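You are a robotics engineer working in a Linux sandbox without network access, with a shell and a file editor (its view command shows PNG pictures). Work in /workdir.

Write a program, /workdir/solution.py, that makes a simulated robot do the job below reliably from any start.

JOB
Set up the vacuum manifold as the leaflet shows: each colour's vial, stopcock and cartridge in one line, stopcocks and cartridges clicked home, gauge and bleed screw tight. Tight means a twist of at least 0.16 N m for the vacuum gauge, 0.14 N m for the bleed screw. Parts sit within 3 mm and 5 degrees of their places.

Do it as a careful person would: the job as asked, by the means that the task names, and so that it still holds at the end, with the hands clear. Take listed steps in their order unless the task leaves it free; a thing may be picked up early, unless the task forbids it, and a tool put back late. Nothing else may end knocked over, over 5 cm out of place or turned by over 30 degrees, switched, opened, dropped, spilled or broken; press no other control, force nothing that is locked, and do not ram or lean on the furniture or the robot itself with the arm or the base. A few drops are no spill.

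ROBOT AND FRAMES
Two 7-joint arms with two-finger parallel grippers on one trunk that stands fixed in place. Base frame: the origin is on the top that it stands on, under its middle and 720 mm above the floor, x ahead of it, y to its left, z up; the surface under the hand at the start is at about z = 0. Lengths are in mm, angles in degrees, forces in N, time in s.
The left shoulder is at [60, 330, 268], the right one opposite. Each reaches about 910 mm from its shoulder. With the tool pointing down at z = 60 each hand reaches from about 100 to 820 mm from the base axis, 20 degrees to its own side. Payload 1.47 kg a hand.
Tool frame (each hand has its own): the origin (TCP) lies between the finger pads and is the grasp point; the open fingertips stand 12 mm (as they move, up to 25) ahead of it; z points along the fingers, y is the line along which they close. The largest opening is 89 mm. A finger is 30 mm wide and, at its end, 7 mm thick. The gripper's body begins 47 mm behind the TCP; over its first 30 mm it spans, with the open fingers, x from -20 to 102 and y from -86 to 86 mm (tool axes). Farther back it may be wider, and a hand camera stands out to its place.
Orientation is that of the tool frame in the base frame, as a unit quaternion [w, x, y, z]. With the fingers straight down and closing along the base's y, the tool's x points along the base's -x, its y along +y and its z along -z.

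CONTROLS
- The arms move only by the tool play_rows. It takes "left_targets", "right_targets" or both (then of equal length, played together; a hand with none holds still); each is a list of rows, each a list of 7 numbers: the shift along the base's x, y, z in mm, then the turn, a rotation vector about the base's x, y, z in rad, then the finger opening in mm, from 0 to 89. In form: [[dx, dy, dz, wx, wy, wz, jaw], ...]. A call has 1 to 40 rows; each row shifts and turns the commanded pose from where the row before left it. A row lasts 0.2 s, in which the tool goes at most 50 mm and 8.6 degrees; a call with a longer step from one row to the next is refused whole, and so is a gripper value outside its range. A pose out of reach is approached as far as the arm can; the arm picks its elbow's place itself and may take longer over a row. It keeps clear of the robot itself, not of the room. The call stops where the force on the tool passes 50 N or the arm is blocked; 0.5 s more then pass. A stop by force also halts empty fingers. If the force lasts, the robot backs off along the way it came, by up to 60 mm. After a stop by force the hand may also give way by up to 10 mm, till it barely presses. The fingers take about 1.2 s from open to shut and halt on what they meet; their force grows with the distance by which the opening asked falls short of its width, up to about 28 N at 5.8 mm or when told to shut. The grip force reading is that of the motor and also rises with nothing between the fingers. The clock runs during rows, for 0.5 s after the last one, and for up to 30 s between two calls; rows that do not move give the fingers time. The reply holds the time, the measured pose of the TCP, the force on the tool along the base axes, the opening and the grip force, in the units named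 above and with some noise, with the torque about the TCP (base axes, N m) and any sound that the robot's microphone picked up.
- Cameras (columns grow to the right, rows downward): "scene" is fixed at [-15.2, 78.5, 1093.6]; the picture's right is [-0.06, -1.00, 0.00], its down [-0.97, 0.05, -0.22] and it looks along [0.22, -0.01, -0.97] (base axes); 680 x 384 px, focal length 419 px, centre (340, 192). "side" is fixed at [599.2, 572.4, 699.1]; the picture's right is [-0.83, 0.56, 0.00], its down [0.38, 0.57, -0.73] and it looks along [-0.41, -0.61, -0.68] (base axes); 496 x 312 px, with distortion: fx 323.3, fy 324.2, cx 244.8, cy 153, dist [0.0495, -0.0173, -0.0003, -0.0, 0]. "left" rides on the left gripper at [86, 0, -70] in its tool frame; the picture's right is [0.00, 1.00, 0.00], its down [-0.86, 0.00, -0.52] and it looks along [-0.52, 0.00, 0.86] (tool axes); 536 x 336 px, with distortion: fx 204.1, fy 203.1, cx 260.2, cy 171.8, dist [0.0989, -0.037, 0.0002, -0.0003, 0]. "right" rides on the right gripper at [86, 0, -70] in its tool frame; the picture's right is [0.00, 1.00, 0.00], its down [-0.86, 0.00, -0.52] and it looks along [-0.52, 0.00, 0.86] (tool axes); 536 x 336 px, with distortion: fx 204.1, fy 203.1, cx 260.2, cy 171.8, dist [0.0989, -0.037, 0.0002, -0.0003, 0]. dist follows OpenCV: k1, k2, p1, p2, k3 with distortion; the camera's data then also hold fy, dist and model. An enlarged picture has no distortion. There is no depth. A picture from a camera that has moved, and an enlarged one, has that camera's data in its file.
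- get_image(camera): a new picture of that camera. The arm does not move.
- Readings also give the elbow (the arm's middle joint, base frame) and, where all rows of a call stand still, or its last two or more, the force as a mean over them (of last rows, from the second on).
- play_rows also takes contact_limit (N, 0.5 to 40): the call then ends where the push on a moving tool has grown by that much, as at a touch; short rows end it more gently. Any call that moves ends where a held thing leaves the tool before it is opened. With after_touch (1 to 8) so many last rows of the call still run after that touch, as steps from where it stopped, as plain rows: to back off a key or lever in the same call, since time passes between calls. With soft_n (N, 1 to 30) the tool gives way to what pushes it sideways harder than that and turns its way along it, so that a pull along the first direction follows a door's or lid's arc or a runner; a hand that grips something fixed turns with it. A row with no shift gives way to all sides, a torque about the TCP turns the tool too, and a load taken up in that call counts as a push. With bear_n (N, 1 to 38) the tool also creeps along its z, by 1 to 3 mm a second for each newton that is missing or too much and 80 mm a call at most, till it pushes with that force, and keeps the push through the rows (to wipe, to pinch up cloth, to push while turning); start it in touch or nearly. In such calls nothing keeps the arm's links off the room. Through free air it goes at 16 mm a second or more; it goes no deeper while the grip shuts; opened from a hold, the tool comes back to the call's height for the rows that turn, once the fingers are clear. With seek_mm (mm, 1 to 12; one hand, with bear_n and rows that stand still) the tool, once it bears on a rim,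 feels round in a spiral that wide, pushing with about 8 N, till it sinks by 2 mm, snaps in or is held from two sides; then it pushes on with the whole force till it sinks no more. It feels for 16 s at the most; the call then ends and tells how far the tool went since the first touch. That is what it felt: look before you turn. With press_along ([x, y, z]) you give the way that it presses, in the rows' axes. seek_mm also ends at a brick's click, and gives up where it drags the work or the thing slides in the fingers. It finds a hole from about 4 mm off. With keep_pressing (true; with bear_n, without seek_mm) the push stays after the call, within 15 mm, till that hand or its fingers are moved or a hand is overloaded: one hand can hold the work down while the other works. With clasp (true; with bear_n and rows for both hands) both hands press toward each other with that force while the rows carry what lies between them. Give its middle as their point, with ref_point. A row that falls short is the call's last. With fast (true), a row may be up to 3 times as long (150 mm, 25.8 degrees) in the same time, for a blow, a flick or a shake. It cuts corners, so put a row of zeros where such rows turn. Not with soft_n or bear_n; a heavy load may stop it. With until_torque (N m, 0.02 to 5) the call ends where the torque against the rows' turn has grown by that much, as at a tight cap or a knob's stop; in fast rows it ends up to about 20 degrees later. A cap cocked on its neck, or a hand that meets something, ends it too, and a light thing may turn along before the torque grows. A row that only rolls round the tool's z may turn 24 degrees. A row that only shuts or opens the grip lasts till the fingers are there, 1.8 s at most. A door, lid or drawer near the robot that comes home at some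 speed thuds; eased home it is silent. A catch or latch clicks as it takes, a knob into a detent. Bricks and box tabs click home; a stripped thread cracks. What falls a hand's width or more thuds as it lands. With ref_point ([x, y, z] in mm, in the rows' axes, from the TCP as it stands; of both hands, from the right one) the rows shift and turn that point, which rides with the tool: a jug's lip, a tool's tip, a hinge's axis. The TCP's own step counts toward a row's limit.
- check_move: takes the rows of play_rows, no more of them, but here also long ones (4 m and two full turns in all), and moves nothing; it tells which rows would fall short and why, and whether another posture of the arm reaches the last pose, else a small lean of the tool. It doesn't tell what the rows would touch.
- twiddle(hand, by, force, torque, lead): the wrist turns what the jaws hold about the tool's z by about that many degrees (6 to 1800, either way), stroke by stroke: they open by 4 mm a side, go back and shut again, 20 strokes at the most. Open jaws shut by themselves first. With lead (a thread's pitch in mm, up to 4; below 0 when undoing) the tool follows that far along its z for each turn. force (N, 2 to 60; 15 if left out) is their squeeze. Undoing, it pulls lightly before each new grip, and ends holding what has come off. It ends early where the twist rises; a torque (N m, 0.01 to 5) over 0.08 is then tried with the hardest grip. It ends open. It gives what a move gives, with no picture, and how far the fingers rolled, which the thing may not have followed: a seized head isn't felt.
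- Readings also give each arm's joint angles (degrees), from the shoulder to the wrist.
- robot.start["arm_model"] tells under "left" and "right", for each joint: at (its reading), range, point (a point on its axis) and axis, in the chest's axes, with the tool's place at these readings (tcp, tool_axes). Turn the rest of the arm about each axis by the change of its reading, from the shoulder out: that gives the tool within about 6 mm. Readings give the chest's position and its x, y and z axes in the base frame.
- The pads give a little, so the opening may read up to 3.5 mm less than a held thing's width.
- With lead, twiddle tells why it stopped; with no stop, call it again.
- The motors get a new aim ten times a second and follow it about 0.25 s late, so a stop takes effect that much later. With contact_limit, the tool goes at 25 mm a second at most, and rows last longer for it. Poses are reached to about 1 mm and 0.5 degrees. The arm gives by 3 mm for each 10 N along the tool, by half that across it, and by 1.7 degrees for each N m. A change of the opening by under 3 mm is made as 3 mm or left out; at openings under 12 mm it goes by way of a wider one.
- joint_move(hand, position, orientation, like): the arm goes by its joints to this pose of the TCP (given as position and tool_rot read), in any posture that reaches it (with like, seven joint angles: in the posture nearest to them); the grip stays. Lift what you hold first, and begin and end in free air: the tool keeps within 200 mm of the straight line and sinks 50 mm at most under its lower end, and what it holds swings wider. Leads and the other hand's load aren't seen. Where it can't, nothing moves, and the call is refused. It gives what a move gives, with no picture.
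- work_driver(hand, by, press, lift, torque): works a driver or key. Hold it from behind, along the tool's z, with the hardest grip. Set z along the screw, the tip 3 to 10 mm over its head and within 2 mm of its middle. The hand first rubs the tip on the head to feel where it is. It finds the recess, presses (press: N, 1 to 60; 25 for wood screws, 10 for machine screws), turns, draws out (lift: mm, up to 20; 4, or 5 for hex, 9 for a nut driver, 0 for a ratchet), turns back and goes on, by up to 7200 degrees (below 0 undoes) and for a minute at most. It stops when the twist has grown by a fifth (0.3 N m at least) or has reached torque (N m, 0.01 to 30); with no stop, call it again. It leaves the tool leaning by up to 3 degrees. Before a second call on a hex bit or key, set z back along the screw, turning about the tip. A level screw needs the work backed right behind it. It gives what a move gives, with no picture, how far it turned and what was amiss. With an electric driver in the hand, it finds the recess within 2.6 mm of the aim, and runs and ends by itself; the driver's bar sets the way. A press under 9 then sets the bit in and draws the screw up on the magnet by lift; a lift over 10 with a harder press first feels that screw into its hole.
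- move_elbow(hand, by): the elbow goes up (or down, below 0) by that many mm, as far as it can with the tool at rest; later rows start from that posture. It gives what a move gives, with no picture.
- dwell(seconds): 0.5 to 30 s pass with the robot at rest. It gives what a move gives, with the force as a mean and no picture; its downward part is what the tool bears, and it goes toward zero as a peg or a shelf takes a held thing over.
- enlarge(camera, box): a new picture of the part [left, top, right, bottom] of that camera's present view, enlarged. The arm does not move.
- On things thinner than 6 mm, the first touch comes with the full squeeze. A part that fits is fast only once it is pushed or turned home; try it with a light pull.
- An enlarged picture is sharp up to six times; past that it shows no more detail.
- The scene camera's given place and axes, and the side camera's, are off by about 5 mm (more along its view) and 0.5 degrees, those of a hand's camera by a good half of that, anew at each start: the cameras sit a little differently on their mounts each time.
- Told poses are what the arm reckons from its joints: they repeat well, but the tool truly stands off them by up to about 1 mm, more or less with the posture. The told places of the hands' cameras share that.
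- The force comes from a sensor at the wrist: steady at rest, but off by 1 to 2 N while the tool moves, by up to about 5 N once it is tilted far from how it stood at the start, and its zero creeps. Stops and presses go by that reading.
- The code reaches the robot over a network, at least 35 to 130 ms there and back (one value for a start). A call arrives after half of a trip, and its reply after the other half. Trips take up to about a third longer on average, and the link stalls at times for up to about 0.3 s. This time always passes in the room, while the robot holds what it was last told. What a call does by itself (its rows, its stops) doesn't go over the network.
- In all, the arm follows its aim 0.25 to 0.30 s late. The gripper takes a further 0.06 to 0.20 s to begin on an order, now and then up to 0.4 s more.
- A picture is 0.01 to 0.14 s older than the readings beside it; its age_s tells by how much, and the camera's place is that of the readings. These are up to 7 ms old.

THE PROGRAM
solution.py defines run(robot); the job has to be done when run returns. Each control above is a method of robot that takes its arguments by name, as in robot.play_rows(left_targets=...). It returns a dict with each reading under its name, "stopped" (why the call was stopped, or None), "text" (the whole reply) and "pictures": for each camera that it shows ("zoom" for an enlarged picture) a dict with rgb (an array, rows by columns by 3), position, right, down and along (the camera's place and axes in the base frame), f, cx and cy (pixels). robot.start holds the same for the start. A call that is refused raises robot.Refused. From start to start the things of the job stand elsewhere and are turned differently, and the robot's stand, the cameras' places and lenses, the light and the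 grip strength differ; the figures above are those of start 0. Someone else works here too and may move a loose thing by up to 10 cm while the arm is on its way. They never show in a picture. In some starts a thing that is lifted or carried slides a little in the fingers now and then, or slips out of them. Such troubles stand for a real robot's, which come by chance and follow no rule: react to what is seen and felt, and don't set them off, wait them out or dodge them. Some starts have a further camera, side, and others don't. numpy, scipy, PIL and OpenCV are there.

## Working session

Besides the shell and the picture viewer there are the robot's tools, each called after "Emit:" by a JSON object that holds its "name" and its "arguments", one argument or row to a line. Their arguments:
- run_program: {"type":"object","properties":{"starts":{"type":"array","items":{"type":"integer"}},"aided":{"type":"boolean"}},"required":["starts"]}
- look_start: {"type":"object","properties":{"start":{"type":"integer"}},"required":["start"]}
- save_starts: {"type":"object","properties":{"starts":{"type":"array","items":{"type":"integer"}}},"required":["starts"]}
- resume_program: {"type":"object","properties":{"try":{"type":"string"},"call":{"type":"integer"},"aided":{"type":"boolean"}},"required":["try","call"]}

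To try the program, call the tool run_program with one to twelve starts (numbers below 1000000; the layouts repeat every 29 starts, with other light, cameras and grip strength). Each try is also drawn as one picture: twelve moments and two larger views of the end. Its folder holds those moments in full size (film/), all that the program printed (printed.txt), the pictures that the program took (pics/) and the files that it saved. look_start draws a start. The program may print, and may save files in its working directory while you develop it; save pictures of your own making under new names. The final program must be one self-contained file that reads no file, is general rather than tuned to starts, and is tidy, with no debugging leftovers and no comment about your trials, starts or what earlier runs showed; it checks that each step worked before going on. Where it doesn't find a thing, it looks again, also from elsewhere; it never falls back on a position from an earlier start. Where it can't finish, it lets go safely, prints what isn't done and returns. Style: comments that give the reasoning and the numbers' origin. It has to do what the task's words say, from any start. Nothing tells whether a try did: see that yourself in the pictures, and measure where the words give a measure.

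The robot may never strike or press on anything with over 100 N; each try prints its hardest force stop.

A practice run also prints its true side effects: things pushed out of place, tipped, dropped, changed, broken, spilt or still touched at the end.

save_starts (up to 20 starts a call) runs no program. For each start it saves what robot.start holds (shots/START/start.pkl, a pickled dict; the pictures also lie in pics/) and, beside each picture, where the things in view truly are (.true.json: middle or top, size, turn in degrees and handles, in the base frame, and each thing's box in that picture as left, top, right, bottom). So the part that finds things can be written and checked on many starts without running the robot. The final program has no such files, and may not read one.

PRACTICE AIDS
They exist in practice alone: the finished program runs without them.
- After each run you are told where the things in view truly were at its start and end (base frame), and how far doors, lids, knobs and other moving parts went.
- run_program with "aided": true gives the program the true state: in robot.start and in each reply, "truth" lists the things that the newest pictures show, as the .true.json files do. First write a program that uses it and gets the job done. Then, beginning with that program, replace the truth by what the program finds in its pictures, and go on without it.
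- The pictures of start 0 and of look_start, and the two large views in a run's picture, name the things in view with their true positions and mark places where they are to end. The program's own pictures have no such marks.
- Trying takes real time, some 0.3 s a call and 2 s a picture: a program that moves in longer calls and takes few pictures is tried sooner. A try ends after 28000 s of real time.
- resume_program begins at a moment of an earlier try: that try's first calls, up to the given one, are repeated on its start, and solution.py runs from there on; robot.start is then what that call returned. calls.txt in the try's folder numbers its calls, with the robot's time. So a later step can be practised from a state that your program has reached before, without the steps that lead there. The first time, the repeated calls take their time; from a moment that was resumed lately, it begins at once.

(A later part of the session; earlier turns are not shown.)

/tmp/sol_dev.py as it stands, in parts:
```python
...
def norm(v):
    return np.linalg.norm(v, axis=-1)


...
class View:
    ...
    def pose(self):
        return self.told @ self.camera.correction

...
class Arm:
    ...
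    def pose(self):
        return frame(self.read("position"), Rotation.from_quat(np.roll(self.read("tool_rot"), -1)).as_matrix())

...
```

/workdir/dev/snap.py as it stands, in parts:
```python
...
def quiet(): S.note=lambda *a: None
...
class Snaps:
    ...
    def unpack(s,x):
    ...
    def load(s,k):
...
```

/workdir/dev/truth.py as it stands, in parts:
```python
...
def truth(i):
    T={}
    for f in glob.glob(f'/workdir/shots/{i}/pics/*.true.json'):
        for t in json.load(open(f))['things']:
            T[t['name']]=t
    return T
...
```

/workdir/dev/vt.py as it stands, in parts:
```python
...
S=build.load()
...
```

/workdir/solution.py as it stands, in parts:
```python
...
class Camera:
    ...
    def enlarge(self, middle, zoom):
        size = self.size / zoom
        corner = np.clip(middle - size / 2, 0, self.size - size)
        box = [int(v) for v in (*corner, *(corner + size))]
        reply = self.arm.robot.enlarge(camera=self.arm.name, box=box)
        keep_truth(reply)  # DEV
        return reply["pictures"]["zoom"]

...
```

View /workdir/view/a.png

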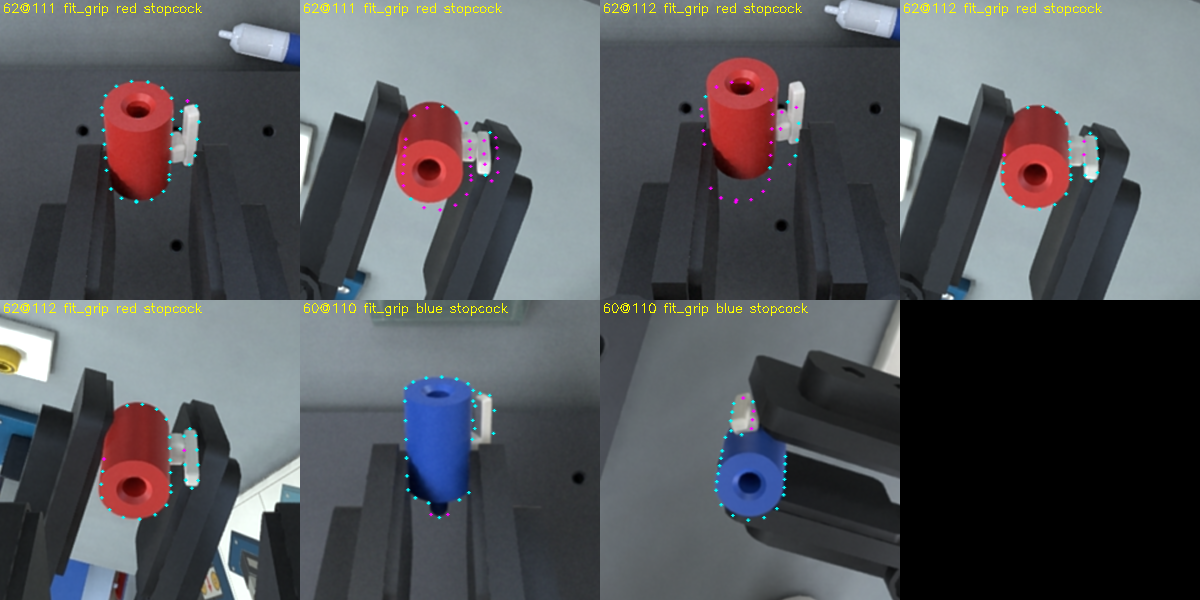

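```bash
cd /workdir && cat > dev/calerr.py <<'EOF'
import sys
sys.path.insert(0,'/workdir/dev')
from snap import *
quiet()
np.set_printoptions(precision=1,suppress=True,linewidth=200)
for d in sorted(glob.glob('/workdir/runs/'+sys.argv[1])):
    R=Snaps(d.split('/')[-1]); E={'left':[],'right':[]}; G={'left':[],'right':[]}
    for k,sn in enumerate(R.snaps):
        if sn['name']=='track':
            t=R.unpack(sn['args'][0])
            if not isinstance(t,S.Part) or t.kind=='lid' or len(sn['args'][1])!=1: continue
            f,a,kw=R.load(k)
            if t.name not in R.truth or not f(*a,**kw): continue
            arm=a[1][0].camera.arm; e=t.middle-R.truth[t.name]['centre']
            if S.norm(e)<6: E[arm.name].append(e@arm.pose[:3,:3])
    for a in R.job.arms:
        e=np.array(E[a.name])
        if len(e): print(d[-11:],a.name,len(e),'mean',e.mean(0),'sd',e.std(0),'corr',a.camera.correction[:3,3],np.degrees(S.Rotation.from_matrix(a.camera.correction[:3,:3]).as_rotvec())*10)
EOF
python dev/calerr.py '018_*'
```

```text
018_start58 left 3 mean [-0.5  0.2  0.1] sd [0.2 0.2 0.1] corr [-2.  -0.6 -0.4] [-2.   1.2  2. ]
018_start58 right 4 mean [-0.1 -0.5  0.2] sd [0.7 0.2 0.3] corr [ 0.   0.9 -0.4] [0.3 0.3 0.3]
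018_start59 left 10 mean [0.4 0.2 0.1] sd [0.3 0.3 0.3] corr [ 2.2 -2.2  2.8] [-1.6  0.2  3.7]
018_start59 right 10 mean [0.7 0.  0. ] sd [0.5 0.3 0.3] corr [ 4.6  0.1 -2.3] [-1.2  3.6  3.4]
018_start60 left 14 mean [ 0.6  0.2 -0. ] sd [0.6 0.3 0.3] corr [2.9 2.1 1.8] [-1.1  1.6  2.3]
018_start60 right 9 mean [ 0.8 -0.   0.1] sd [0.8 0.5 0.3] corr [ 1.8 -3.7 -4.4] [ 2.4 -1.7  0.9]
018_start62 left 9 mean [ 1.1 -0.   0.1] sd [0.6 0.3 0.2] corr [ 0.5 -1.9  2.9] [-0.2  2.7 -1.5]
018_start62 right 15 mean [0.9 0.1 0. ] sd [0.8 0.7 0.4] corr [-0.8 -1.8  6.8] [-0.3 -2.1 -0.9]
018_start64 left 4 mean [ 0.5 -0.8  0.3] sd [0.5 0.3 0.3] corr [ 2.3 -4.3 -2.2] [ 0.5  1.9 -0.8]
018_start64 right 5 mean [ 1.1 -0.5  0. ] sd [0.3 0.6 0.3] corr [-1.8 -0.5  7.8] [-3.5 -1.  -0.6]
018_start65 left 6 mean [-0.2 -0.   0.2] sd [0.3 0.2 0.3] corr [-0.3  1.4  3.3] [ 1.8  0.9 -2.6]
018_start65 right 2 mean [ 0.9  0.  -0.2] sd [0.5 0.1 0.3] corr [ 1.3 -0.5 -1.4] [-1.5  0.2 -1.1]
018_start66 left 8 mean [-0.  -0.1 -0. ] sd [0.7 0.3 0.2] corr [-0.2  2.9 -1.6] [ 1.1 -1.4 -1. ]
018_start66 right 11 mean [0.4 0.3 0. ] sd [0.5 0.4 0.4] corr [-3.4 -0.3  1.5] [-0.5  2.3  1.2]
018_start67 left 11 mean [1.  0.  0.1] sd [0.5 0.5 0.4] corr [ 0.2 -2.5  4.9] [ 0.2 -0.2  0.2]
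018_start67 right 11 mean [0.7 0.  0. ] sd [0.8 0.5 0.2] corr [ 0.1 -1.1  7.8] [-1.  -2.4 -0.2]
```

```bash
cd /workdir && sed -n '224,232p;256,261p' runs/018_start59/calls.txt | cut -c1-200; sed -n '228,232p;258,262p' runs/018_start60/calls.txt | cut -c1-200; grep "#22[5-9] \|#25[6-9] " runs/018_start60/log.txt | cut -c1-150
cat > dev/e9.py <<'EOF'
import numpy as np
def run(robot):
    out = open('log.txt', 'w')
    s = robot.start
    hand = min(('left', 'right'), key=lambda h: s[h + '_position'][2])
    def say(tag, r):
        extra = [l[:200] for l in r['text'].split('\n') if not l.startswith(('left_', 'right_', 'chest', 'time', 'truth'))]
        print(tag, 't', r['time'], r[hand + '_position'], 'F', r[hand + '_ft_force'], 'T', r[hand + '_wrist_torque'], 'gap', r[hand + '_finger_gap'], 'q7', r[hand + '_joint angles'][6], extra, file=out, flush=True)
        return r
    def play(tag, rows, **k): return say(tag, robot.play_rows(**{hand + '_targets': rows}, **k))
    def row(dx=0, dy=0, dz=0, deg=0, jaw=0): return [dx, dy, dz, 0, 0, -float(np.radians(deg)), jaw]
    def pull():
        for k in range(5): play('  up %d' % (k + 1), [row(dz=1), row(), row(), row()])
        play('  down', [row(dz=-1)] * 3)
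    def press(deg):
        play('press turn %d' % deg, [row()] * 5 + [row(deg=deg / 10)] * 10, bear_n=5, press_along=[0, 0, -1], soft_n=2)
    say('start', robot.dwell(seconds=1))
    if abs(s[hand + '_ft_force'][2]) < 2.5:     # not yet pressed: try the rim
        play('offset', [row(dx=3)])
        press(0); press(45); pull()
        play('seek', [row()] * 10, bear_n=9, press_along=[0, 0, -1], seek_mm=4)
        press(45); pull()
        press(45); pull()
    else:
        pull()
        for deg in (15, 30, 45):
            press(deg); pull()
    press(0)
    play('ease', [row(dz=1)])
    play('open', [row(jaw=s[hand + '_finger_gap'] + 14)])
    play('up', [row(dz=15, jaw=s[hand + '_finger_gap'] + 14)] * 2)
    robot.dwell(seconds=2)
    robot.enlarge(camera=hand, box=[160, 90, 360, 215])
EOF
cp dev/e9.py solution.py
```

```text
224 334.3 s play_rows
225 335.1 s play_rows
226 337.7 s play_rows
227 338.6 s play_rows
228 339.4 s play_rows
229 340.2 s play_rows
230 414.3 s twiddle
231 415.5 s play_rows
232 415.6 s enlarge
256 457.0 s play_rows
257 457.9 s play_rows
258 460.5 s play_rows
259 465.8 s play_rows
260 529.7 s twiddle
261 591.7 s twiddle
228 337.5 s play_rows
229 338.3 s play_rows
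230 340.9 s play_rows
231 341.8 s play_rows
232 342.6 s play_rows
258 450.7 s play_rows
259 451.5 s play_rows
260 454.1 s play_rows
261 459.7 s play_rows
262 523.8 s twiddle
track manifold lid 0.49 [[330.3, 211.1, 86.0] z[-0.0, 0.0, 1.0] x[0.0, -1.0, 0.0]] moved 0.96 pic #225 err [0.3, 1.1, 0.0] tilt 0/0 yaw -90.0
fit_grip vacuum gauge 1 0.86 tip,top moved [[0.68, -0.09, 0.37], [-0.05, -0.08, 0.38]] grip [[1.1, -0.0, 47.6] z[-0.021, -0.001, -1.0] x[-0.26, -0.97,
   . 335.3 #227 l play_  [324.9, 316.6, 177.9] F [0.1, -0.3, -0.2] gap 39.6 
   . 337.5 #228 l play_ {'contact_limit': 4} [323.3, 316.0, 162.4] F [-0.1, 0.3, -0.3] gap 39.6 
   . 338.3 #229 l play_  [323.5, 316.0, 162.6] F [0.0, 0.4, -0.4] gap 39.6 
fit_grip bleed screw 1 0.81 tip,top moved [[0.23, 0.25, 0.05], [-0.06, 0.21, 0.05]] grip [[0.3, 0.3, 43.2] z[-0.016, -0.003, -1.0] x[-0.5, -0.86, 0.01
   . 448.5 #257 l play_  [324.4, 105.2, 174.7] F [0.1, -0.5, -0.8] gap 24.8 
   . 450.7 #258 l play_ {'contact_limit': 4} [324.2, 105.4, 157.8] F [-0.1, 0.3, -0.5] gap 24.8 
   . 451.5 #259 l play_  [324.2, 105.4, 157.8] F [-0.1, 0.1, -0.4] gap 24.8 
```

Emit:
{"name": "resume_program", "arguments": {
  "try": "018_start59",
  "call": 258,
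  "aided": true
}}

```text
start 59: the program ran to its end; ended at 516 s after 34 calls; force stops 0; side effects: none; picture: runs/019_start59/film.png
truly, at the start (base frame, mm): manifold lid middle [273.0, 419.0, 19.0], turned 9.0 degrees; red collection vial middle [306.0, 530.0, 42.0], turned -87.0 degrees; yellow collection vial middle [214.0, 526.0, 42.0], turned -87.0 degrees; green collection vial middle [352.0, 533.0, 42.0], turned -87.0 degrees; blue collection vial middle [260.0, 528.0, 42.0], turned -87.0 degrees; vacuum gauge middle [89.0, 65.0, 19.0], turned 83.0 degrees; bleed screw middle [408.0, 157.0, 15.0], turned -58.0 degrees; red stopcock middle [171.0, 93.0, 5.0], turned -61.0 degrees; yellow stopcock middle [453.0, 54.0, 6.0], turned -36.0 degrees; green stopcock middle [71.0, -82.0, 6.0], turned -83.0 degrees; blue stopcock middle [479.0, 177.0, 6.0], turned 163.0 degrees; red cartridge middle [216.0, 238.0, 9.0], turned 82.0 degrees; yellow cartridge middle [424.0, -142.0, 9.0], turned -70.0 degrees; green cartridge middle [471.0, -56.0, 9.0], turned -109.0 degrees; blue cartridge middle [349.0, -212.0, 9.0], turned -32.0 degrees; vial holder middle [283.0, 529.0, 13.0], turned -87.0 degrees
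truly, at the end (base frame, mm): manifold lid middle [330.0, 211.0, 105.0], turned -90.0 degrees; red collection vial middle [324.0, 274.0, 45.0], turned 140.0 degrees; yellow collection vial middle [323.0, 231.0, 45.0], turned 170.0 degrees; green collection vial middle [324.0, 190.0, 45.0], turned 149.0 degrees; blue collection vial middle [324.0, 147.0, 45.0], turned 10.0 degrees; vacuum gauge middle [324.0, 317.0, 122.0], turned 137.0 degrees; bleed screw middle [324.0, 105.0, 124.0], turned -63.0 degrees; red stopcock middle [171.0, 93.0, 5.0], turned -61.0 degrees; yellow stopcock middle [453.0, 54.0, 6.0], turned -36.0 degrees; green stopcock middle [71.0, -82.0, 6.0], turned -83.0 degrees; blue stopcock middle [479.0, 177.0, 6.0], turned 163.0 degrees; red cartridge middle [216.0, 238.0, 9.0], turned 82.0 degrees; yellow cartridge middle [424.0, -142.0, 9.0], turned -70.0 degrees; green cartridge middle [471.0, -56.0, 9.0], turned -109.0 degrees; blue cartridge middle [349.0, -212.0, 9.0], turned -32.0 degrees; manifold tank middle [330.0, 210.0, 46.0], turned -90.0 degrees
```

Emit:
{"name": "resume_program", "arguments": {
  "try": "018_start60",
  "call": 229,
  "aided": true
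}}

```text
start 60: the program ran to its end; ended at 396 s after 31 calls; force stops 0; side effects: none; picture: runs/020_start60/film.png
truly, at the start (base frame, mm): manifold lid middle [272.0, 415.0, 19.0], turned 11.0 degrees; red collection vial middle [273.0, 575.0, 42.0], turned -69.0 degrees; yellow collection vial middle [187.0, 541.0, 42.0], turned -69.0 degrees; green collection vial middle [316.0, 592.0, 42.0], turned -69.0 degrees; blue collection vial middle [230.0, 558.0, 42.0], turned -69.0 degrees; vacuum gauge middle [448.0, 34.0, 19.0], turned -115.0 degrees; bleed screw middle [458.0, 180.0, 15.0], turned 87.0 degrees; red stopcock middle [338.0, -223.0, 6.0], turned 80.0 degrees; yellow stopcock middle [138.0, 6.0, 6.0], turned -75.0 degrees; green stopcock middle [574.0, -30.0, 6.0], turned 165.0 degrees; blue stopcock middle [387.0, 290.0, 5.0], turned 31.0 degrees; red cartridge middle [142.0, 123.0, 9.0], turned 43.0 degrees; yellow cartridge middle [473.0, -174.0, 9.0], turned 168.0 degrees; green cartridge middle [212.0, 192.0, 9.0], turned 13.0 degrees; blue cartridge middle [171.0, 59.0, 9.0], turned -3.0 degrees; leaflet middle [586.0, 247.0, 133.0], turned -90.0 degrees
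truly, at the end (base frame, mm): manifold lid middle [330.0, 210.0, 105.0], turned -90.0 degrees; red collection vial middle [324.0, 273.0, 45.0], turned -136.0 degrees; yellow collection vial middle [324.0, 231.0, 45.0], turned 180.0 degrees; green collection vial middle [324.0, 189.0, 45.0], turned 75.0 degrees; blue collection vial middle [324.0, 147.0, 45.0], turned 72.0 degrees; vacuum gauge middle [324.0, 316.0, 124.0], turned -54.0 degrees; bleed screw middle [458.0, 180.0, 15.0], turned 87.0 degrees; red stopcock middle [338.0, -223.0, 6.0], turned 80.0 degrees; yellow stopcock middle [138.0, 6.0, 6.0], turned -75.0 degrees; green stopcock middle [574.0, -30.0, 6.0], turned 165.0 degrees; blue stopcock middle [387.0, 290.0, 5.0], turned 31.0 degrees; red cartridge middle [142.0, 123.0, 9.0], turned 43.0 degrees; yellow cartridge middle [473.0, -174.0, 9.0], turned 168.0 degrees; green cartridge middle [212.0, 192.0, 9.0], turned 13.0 degrees; blue cartridge middle [171.0, 59.0, 9.0], turned -3.0 degrees; manifold tank middle [330.0, 210.0, 46.0], turned -90.0 degrees
```

```bash
cd /workdir && sed 's/; the commanded pose.*//' runs/019_start59/log.txt | cut -c1-230; echo; sed 's/; the commanded pose.*//' runs/020_start60/log.txt | cut -c1-260
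```

```text
start t 462.1 [325.0, 104.9, 151.4] F [-1.5, 0.9, 5.6] T [0.04, 0.03, 0.01] gap 24.8 q7 127.1 []
  up 1 t 463.5 [324.8, 105.2, 151.5] F [0.8, -2.4, 3.0] T [0.01, -0.01, 0.0] gap 24.8 q7 127.0 ["left joints allow a turn about the tool's z of: [350.0, -50.0]"]
  up 2 t 464.9 [324.8, 105.2, 151.5] F [0.0, -0.6, 0.9] T [-0.01, -0.03, 0.0] gap 24.8 q7 127.0 ["left joints allow a turn about the tool's z of: [350.0, -50.0]"]
  up 3 t 466.3 [324.7, 105.2, 151.7] F [0.2, -0.4, -1.8] T [-0.01, -0.01, 0.0] gap 24.8 q7 127.0 ["left joints allow a turn about the tool's z of: [350.0, -50.0]"]
  up 4 t 467.7 [324.8, 105.3, 152.8] F [0.3, 0.3, -1.9] T [-0.03, -0.01, 0.01] gap 24.8 q7 127.0 ["left joints allow a turn about the tool's z of: [350.0, -50.0]"]
  up 5 t 469.1 [324.9, 105.4, 154.1] F [0.4, -0.1, -1.6] T [-0.01, 0.03, 0.0] gap 24.8 q7 127.0 ["left joints allow a turn about the tool's z of: [350.0, -50.0]"]
  down t 470.4 [324.9, 104.7, 151.3] F [0.2, -0.5, 0.0] T [0.08, 0.0, 0.0] gap 24.8 q7 127.1 ["left joints allow a turn about the tool's z of: [350.0, -50.0]"]
press turn 15 t 474.0 [325.0, 104.6, 151.2] F [-0.4, -1.3, 4.0] T [0.05, 0.11, 0.01] gap 24.8 q7 112.3 ["left joints allow a turn about the tool's z of: [340.0, -70.0]"]
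  up 1 t 475.4 [324.8, 105.0, 151.2] F [1.1, -2.6, 2.9] T [0.01, 0.05, -0.01] gap 24.8 q7 112.3 ["left joints allow a turn about the tool's z of: [340.0, -70.0]"]
  up 2 t 476.8 [324.8, 105.0, 151.2] F [1.0, -2.6, 3.0] T [0.0, 0.04, -0.01] gap 24.8 q7 112.2 ["left joints allow a turn about the tool's z of: [340.0, -70.0]"]
  up 3 t 478.2 [324.8, 105.0, 151.2] F [0.7, -0.8, 0.8] T [0.0, 0.04, -0.02] gap 24.8 q7 112.3 ["left joints allow a turn about the tool's z of: [340.0, -70.0]"]
  up 4 t 479.7 [324.5, 105.2, 151.7] F [0.5, -0.4, -1.7] T [0.0, 0.04, -0.03] gap 24.8 q7 112.3 ["left joints allow a turn about the tool's z of: [340.0, -70.0]"]
  up 5 t 481.1 [324.5, 105.4, 153.1] F [0.7, 0.0, -2.0] T [-0.04, 0.06, -0.01] gap 24.8 q7 112.3 ["left joints allow a turn about the tool's z of: [340.0, -70.0]"]
  down t 482.3 [324.6, 104.8, 151.4] F [-0.1, -0.1, 0.3] T [0.11, 0.02, 0.0] gap 24.8 q7 112.5 ["left joints allow a turn about the tool's z of: [340.0, -70.0]"]
press turn 30 t 485.9 [325.5, 104.3, 151.3] F [-0.3, -1.4, 4.5] T [0.08, 0.17, 0.02] gap 24.8 q7 83.5 ["left joints allow a turn about the tool's z of: [310.0, -100.0]"]
  up 1 t 487.3 [325.3, 104.8, 151.3] F [1.0, -2.2, 3.2] T [0.04, 0.09, -0.02] gap 24.8 q7 83.5 ["left joints allow a turn about the tool's z of: [310.0, -100.0]"]
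  up 2 t 488.7 [324.3, 104.7, 150.9] F [2.3, -2.8, 0.6] T [-0.03, 0.06, 0.0] gap 24.8 q7 83.6 ["left joints allow a turn about the tool's z of: [310.0, -100.0]"]
  up 3 t 490.1 [324.3, 104.7, 150.9] F [2.0, -2.3, -0.8] T [-0.05, 0.01, 0.0] gap 24.8 q7 83.6 ["left joints allow a turn about the tool's z of: [310.0, -100.0]"]
  up 4 t 491.6 [324.3, 104.9, 151.4] F [2.2, -2.2, -1.9] T [-0.12, 0.0, 0.0] gap 24.8 q7 83.6 ["left joints allow a turn about the tool's z of: [310.0, -100.0]"]
  up 5 t 493.0 [324.3, 105.1, 152.3] F [2.4, -2.2, -2.0] T [-0.15, -0.01, 0.0] gap 24.8 q7 83.5 ["left joints allow a turn about the tool's z of: [310.0, -100.0]"]
  down t 494.2 [324.3, 104.8, 151.1] F [0.7, -1.4, 0.3] T [0.02, -0.01, 0.0] gap 24.8 q7 83.6 ["left joints allow a turn about the tool's z of: [310.0, -100.0]"]
press turn 45 t 497.9 [324.6, 104.3, 150.9] F [0.1, -1.7, 4.9] T [0.08, 0.07, -0.02] gap 24.8 q7 41.4 ["left joints allow a turn about the tool's z of: [260.0, -140.0]"]
  up 1 t 499.3 [324.5, 104.3, 150.9] F [0.8, -2.9, 2.7] T [0.06, 0.04, 0.01] gap 24.8 q7 41.4 ["left joints allow a turn about the tool's z of: [260.0, -140.0]"]
  up 2 t 500.7 [324.2, 104.3, 150.9] F [1.1, -3.7, 0.6] T [0.02, 0.03, 0.0] gap 24.8 q7 41.3 ["left joints allow a turn about the tool's z of: [260.0, -140.0]"]
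  up 3 t 502.1 [324.4, 104.5, 151.4] F [0.5, -4.8, -0.4] T [-0.05, 0.02, 0.02] gap 24.8 q7 41.2 ["left joints allow a turn about the tool's z of: [260.0, -140.0]"]
  up 4 t 503.6 [324.3, 104.6, 152.5] F [2.3, -3.5, -1.6] T [-0.19, 0.04, -0.01] gap 24.8 q7 41.2 ["left joints allow a turn about the tool's z of: [260.0, -140.0]"]
  up 5 t 505.0 [324.3, 104.6, 152.8] F [2.3, -1.9, -2.5] T [-0.24, 0.02, -0.02] gap 24.8 q7 41.1 ["left joints allow a turn about the tool's z of: [260.0, -140.0]"]
  down t 506.3 [324.2, 104.4, 151.3] F [0.6, -1.7, -1.3] T [0.0, 0.1, 0.0] gap 24.8 q7 41.4 ["left joints allow a turn about the tool's z of: [260.0, -140.0]"]
press turn 0 t 510.0 [325.1, 104.4, 151.0] F [1.7, -0.6, 3.8] T [0.06, 0.11, -0.01] gap 24.8 q7 41.4 ["left joints allow a turn about the tool's z of: [260.0, -140.0]"]
ease t 510.8 [325.0, 104.5, 151.0] F [1.0, -2.9, 2.4] T [0.02, 0.08, 0.0] gap 24.8 q7 41.3 ["left joints allow a turn about the tool's z of: [260.0, -140.0]"]
open t 512.0 [324.8, 104.8, 149.5] F [0.6, -0.5, 1.0] T [0.07, 0.08, 0.01] gap 38.8 q7 41.4 ["left joints allow a turn about the tool's z of: [260.0, -140.0]"]
up t 513.0 [324.7, 105.3, 179.3] F [0.4, -0.6, 0.6] T [0.08, 0.07, 0.0] gap 38.8 q7 41.7 ["left joints allow a turn about the tool's z of: [270.0, -140.0]"]

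start t 339.9 [323.5, 316.1, 162.8] F [-0.1, 0.3, -0.3] T [-0.04, -0.01, 0.01] gap 39.6 q7 88.1 []
offset t 340.7 [326.6, 315.5, 162.5] F [0.0, 0.2, -0.5] T [-0.02, 0.01, 0.0] gap 39.6 q7 88.1 ["left joints allow a turn about the tool's z of: [330.0, -140.0]"]
press turn 0 t 344.3 [327.2, 315.7, 158.2] F [0.2, -0.1, 3.9] T [-0.01, -0.05, 0.0] gap 39.6 q7 88.0 ["left joints allow a turn about the tool's z of: [330.0, -140.0]"]
press turn 45 t 348.0 [327.3, 316.0, 158.2] F [0.4, -0.3, 3.7] T [0.01, -0.05, 0.0] gap 39.6 q7 49.1 ["left joints allow a turn about the tool's z of: [280.0, -190.0]"]
  up 1 t 349.4 [326.3, 315.5, 157.5] F [-0.5, 1.4, 1.6] T [0.05, 0.05, 0.01] gap 39.6 q7 49.3 ["left joints allow a turn about the tool's z of: [280.0, -190.0]"]
  up 2 t 350.8 [326.1, 315.5, 157.4] F [-0.5, 0.2, 0.1] T [0.02, 0.03, 0.0] gap 39.6 q7 49.2 ["left joints allow a turn about the tool's z of: [280.0, -190.0]"]
  up 3 t 352.2 [326.0, 315.5, 158.8] F [0.2, 0.0, -0.6] T [0.01, 0.04, 0.0] gap 39.6 q7 49.2 ["left joints allow a turn about the tool's z of: [280.0, -190.0]"]
  up 4 t 353.7 [325.9, 315.4, 159.5] F [0.2, -0.2, -0.3] T [0.03, 0.04, 0.0] gap 39.6 q7 49.2 ["left joints allow a turn about the tool's z of: [280.0, -190.0]"]
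  up 5 t 355.1 [326.0, 315.5, 160.5] F [0.1, 0.0, -0.4] T [0.02, 0.01, 0.01] gap 39.6 q7 49.2 ["left joints allow a turn about the tool's z of: [280.0, -190.0]"]
  down t 356.3 [326.0, 315.6, 157.9] F [0.1, 0.2, -0.2] T [-0.01, 0.02, 0.0] gap 39.6 q7 49.2 ["left joints allow a turn about the tool's z of: [280.0, -190.0]"]
seek t 362.8 [324.9, 315.6, 153.1] F [-0.9, 0.8, 1.5] T [-0.01, 0.0, -0.01] gap 39.6 q7 49.0 ["left joints allow a turn about the tool's z of: [280.0, -190.0]", 'the left tool went since the first touch: [-1.7, -0.3, -4.2]', 'stopped in row 10 (left hand): it 
press turn 45 t 366.4 [324.5, 315.3, 153.0] F [-0.6, 0.1, 3.0] T [0.04, 0.0, 0.03] gap 39.6 q7 10.2 ["left joints allow a turn about the tool's z of: [240.0, -210.0]"]
  up 1 t 367.9 [324.4, 315.3, 153.0] F [0.0, 0.1, 0.4] T [0.0, -0.02, -0.01] gap 39.6 q7 10.1 ["left joints allow a turn about the tool's z of: [240.0, -210.0]"]
  up 2 t 369.3 [324.4, 315.3, 153.0] F [-0.1, -0.1, 0.4] T [0.03, 0.0, -0.01] gap 39.6 q7 10.1 ["left joints allow a turn about the tool's z of: [240.0, -210.0]"]
  up 3 t 370.7 [324.4, 315.4, 153.2] F [0.2, -0.2, -2.3] T [0.03, 0.01, 0.02] gap 39.6 q7 10.2 ["left joints allow a turn about the tool's z of: [240.0, -210.0]"]
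  up 4 t 372.1 [324.3, 315.2, 154.5] F [-0.3, 0.0, -2.8] T [0.21, -0.03, 0.0] gap 39.6 q7 10.4 ["left joints allow a turn about the tool's z of: [240.0, -210.0]"]
  up 5 t 373.6 [324.1, 315.3, 155.3] F [0.0, 0.3, -3.1] T [0.24, 0.03, 0.0] gap 39.6 q7 10.6 ["left joints allow a turn about the tool's z of: [240.0, -210.0]"]
  down t 374.8 [324.3, 315.7, 152.9] F [0.0, 0.2, -1.1] T [0.0, -0.04, 0.0] gap 39.6 q7 10.1 ["left joints allow a turn about the tool's z of: [240.0, -210.0]"]
press turn 45 t 378.4 [324.8, 315.6, 152.9] F [-1.0, -0.9, 4.4] T [-0.16, -0.04, 0.04] gap 39.6 q7 -28.8 ["left joints allow a turn about the tool's z of: [190.0, -260.0]"]
  up 1 t 379.9 [324.3, 315.5, 152.9] F [0.7, -1.0, 2.9] T [-0.07, -0.04, 0.02] gap 39.6 q7 -28.8 ["left joints allow a turn about the tool's z of: [190.0, -260.0]"]
  up 2 t 381.3 [324.4, 315.4, 152.7] F [-0.4, 0.3, 0.7] T [-0.03, -0.06, 0.03] gap 39.6 q7 -28.7 ["left joints allow a turn about the tool's z of: [190.0, -270.0]"]
  up 3 t 382.7 [324.3, 315.4, 152.9] F [-0.1, 0.2, -1.9] T [-0.05, -0.03, 0.01] gap 39.6 q7 -28.7 ["left joints allow a turn about the tool's z of: [190.0, -270.0]"]
  up 4 t 384.1 [324.2, 315.2, 153.3] F [0.0, 0.1, -1.9] T [0.02, -0.02, 0.01] gap 39.6 q7 -28.6 ["left joints allow a turn about the tool's z of: [190.0, -270.0]"]
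  up 5 t 385.6 [323.8, 315.5, 154.5] F [-0.2, 0.2, -2.4] T [0.1, -0.03, -0.01] gap 39.6 q7 -28.6 ["left joints allow a turn about the tool's z of: [190.0, -280.0]"]
  down t 386.8 [324.4, 315.6, 152.8] F [0.3, 0.1, -0.1] T [-0.07, -0.02, -0.02] gap 39.6 q7 -28.9 ["left joints allow a turn about the tool's z of: [190.0, -270.0]"]
press turn 0 t 390.4 [324.5, 315.6, 152.8] F [1.8, -0.3, 3.4] T [-0.04, 0.09, 0.01] gap 39.6 q7 -28.9 ["left joints allow a turn about the tool's z of: [190.0, -260.0]"]
ease t 391.2 [324.5, 315.6, 152.8] F [-0.9, 0.5, 3.1] T [-0.09, 0.03, 0.02] gap 39.6 q7 -28.9 ["left joints allow a turn about the tool's z of: [190.0, -260.0]"]
open t 392.4 [323.6, 315.4, 151.4] F [0.2, 0.1, 0.0] T [-0.02, 0.04, 0.01] gap 53.6 q7 -28.6 ["left joints allow a turn about the tool's z of: [190.0, -260.0]"]
up t 393.5 [324.0, 315.9, 181.9] F [0.0, 0.2, 0.2] T [-0.02, 0.0, 0.0] gap 53.2 q7 -29.1 ["left joints allow a turn about the tool's z of: [200.0, -280.0]"]
```

```bash
cd /workdir && wc -l dev/src/* && cat dev/src/01_base.py
```

```text
    81 dev/src/01_base.py
   234 dev/src/02_shapes.py
   203 dev/src/03_vision.py
   453 dev/src/04_robot.py
   519 dev/src/05_scout.py
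   301 dev/src/06_plan.py
   316 dev/src/07_job.py
   102 dev/src/09_dev.py
  2209 total
"""Set up the vacuum manifold in the leaflet's order: vials, lid, gauge and bleed screw,
stopcocks, cartridges.

Each thing is a small model of boxes and cylinders. The same models are fitted to the edges in
the hand cameras' pictures and keep the hands clear of the room. A part that stands is taken from
above and set in at once; one that lies is taken across its side and passed to the other hand,
which holds it from its top. Lengths are in mm, angles in degrees, forces in N.
"""
import heapq
import itertools
from types import SimpleNamespace

import cv2
import numpy as np
from scipy.spatial.transform import Rotation

X, Y, Z = np.eye(3)


class Setback(Exception):
    """A step did not work out; the part is looked for and tried anew."""


class NoWay(Setback):
    """An arm can't get to where it should."""


# ---------------------------------------------------------------------------------------------
# Poses, as 4 x 4 matrices
# ---------------------------------------------------------------------------------------------

def norm(v):
    return np.linalg.norm(v, axis=-1)


def unit(v):
    v = np.asarray(v, float)
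    return v / np.maximum(norm(v), 1e-9)[..., None]


def turn(axis, degrees):
    return Rotation.from_rotvec(unit(axis) * np.radians(degrees)).as_matrix()


def angle(a, b):
    return np.degrees(np.arccos(np.clip(np.sum(unit(a) * unit(b), -1), -1, 1)))


def frame(origin=(0, 0, 0), axes=np.eye(3)):
    pose = np.eye(4)
    pose[:3, :3], pose[:3, 3] = axes, origin
    return pose


def inverse(pose):
    return frame(-pose[:3, :3].T @ pose[:3, 3], pose[:3, :3].T)


def place(pose, points):
    return np.asarray(points, float) @ pose[:3, :3].T + pose[:3, 3]


def shifted(pose, step):
    return frame(pose[:3, 3] + step, pose[:3, :3])


def axes_along(z, x=(0.8, 0.6, 0.01)):
    """Axes with this z and with their x as near to the given one as can be."""
    y = unit(np.cross(z, x))
    return np.stack([np.cross(y, unit(z)), y, unit(z)], 1)


def pointing_down(yaw, lean=0):
    """Tool axes. At yaw 0 the camera is on the robot's side; a lean lifts the camera's side."""
    return turn(Z, yaw) @ np.diag([-1.0, 1, -1]) @ turn(Y, lean)


def levelled(pose, height):
    """The pose stood upright at this height, with its heading kept."""
    return frame([*pose[:2, 3], height], axes_along(Z, pose[:3, 0]))
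```

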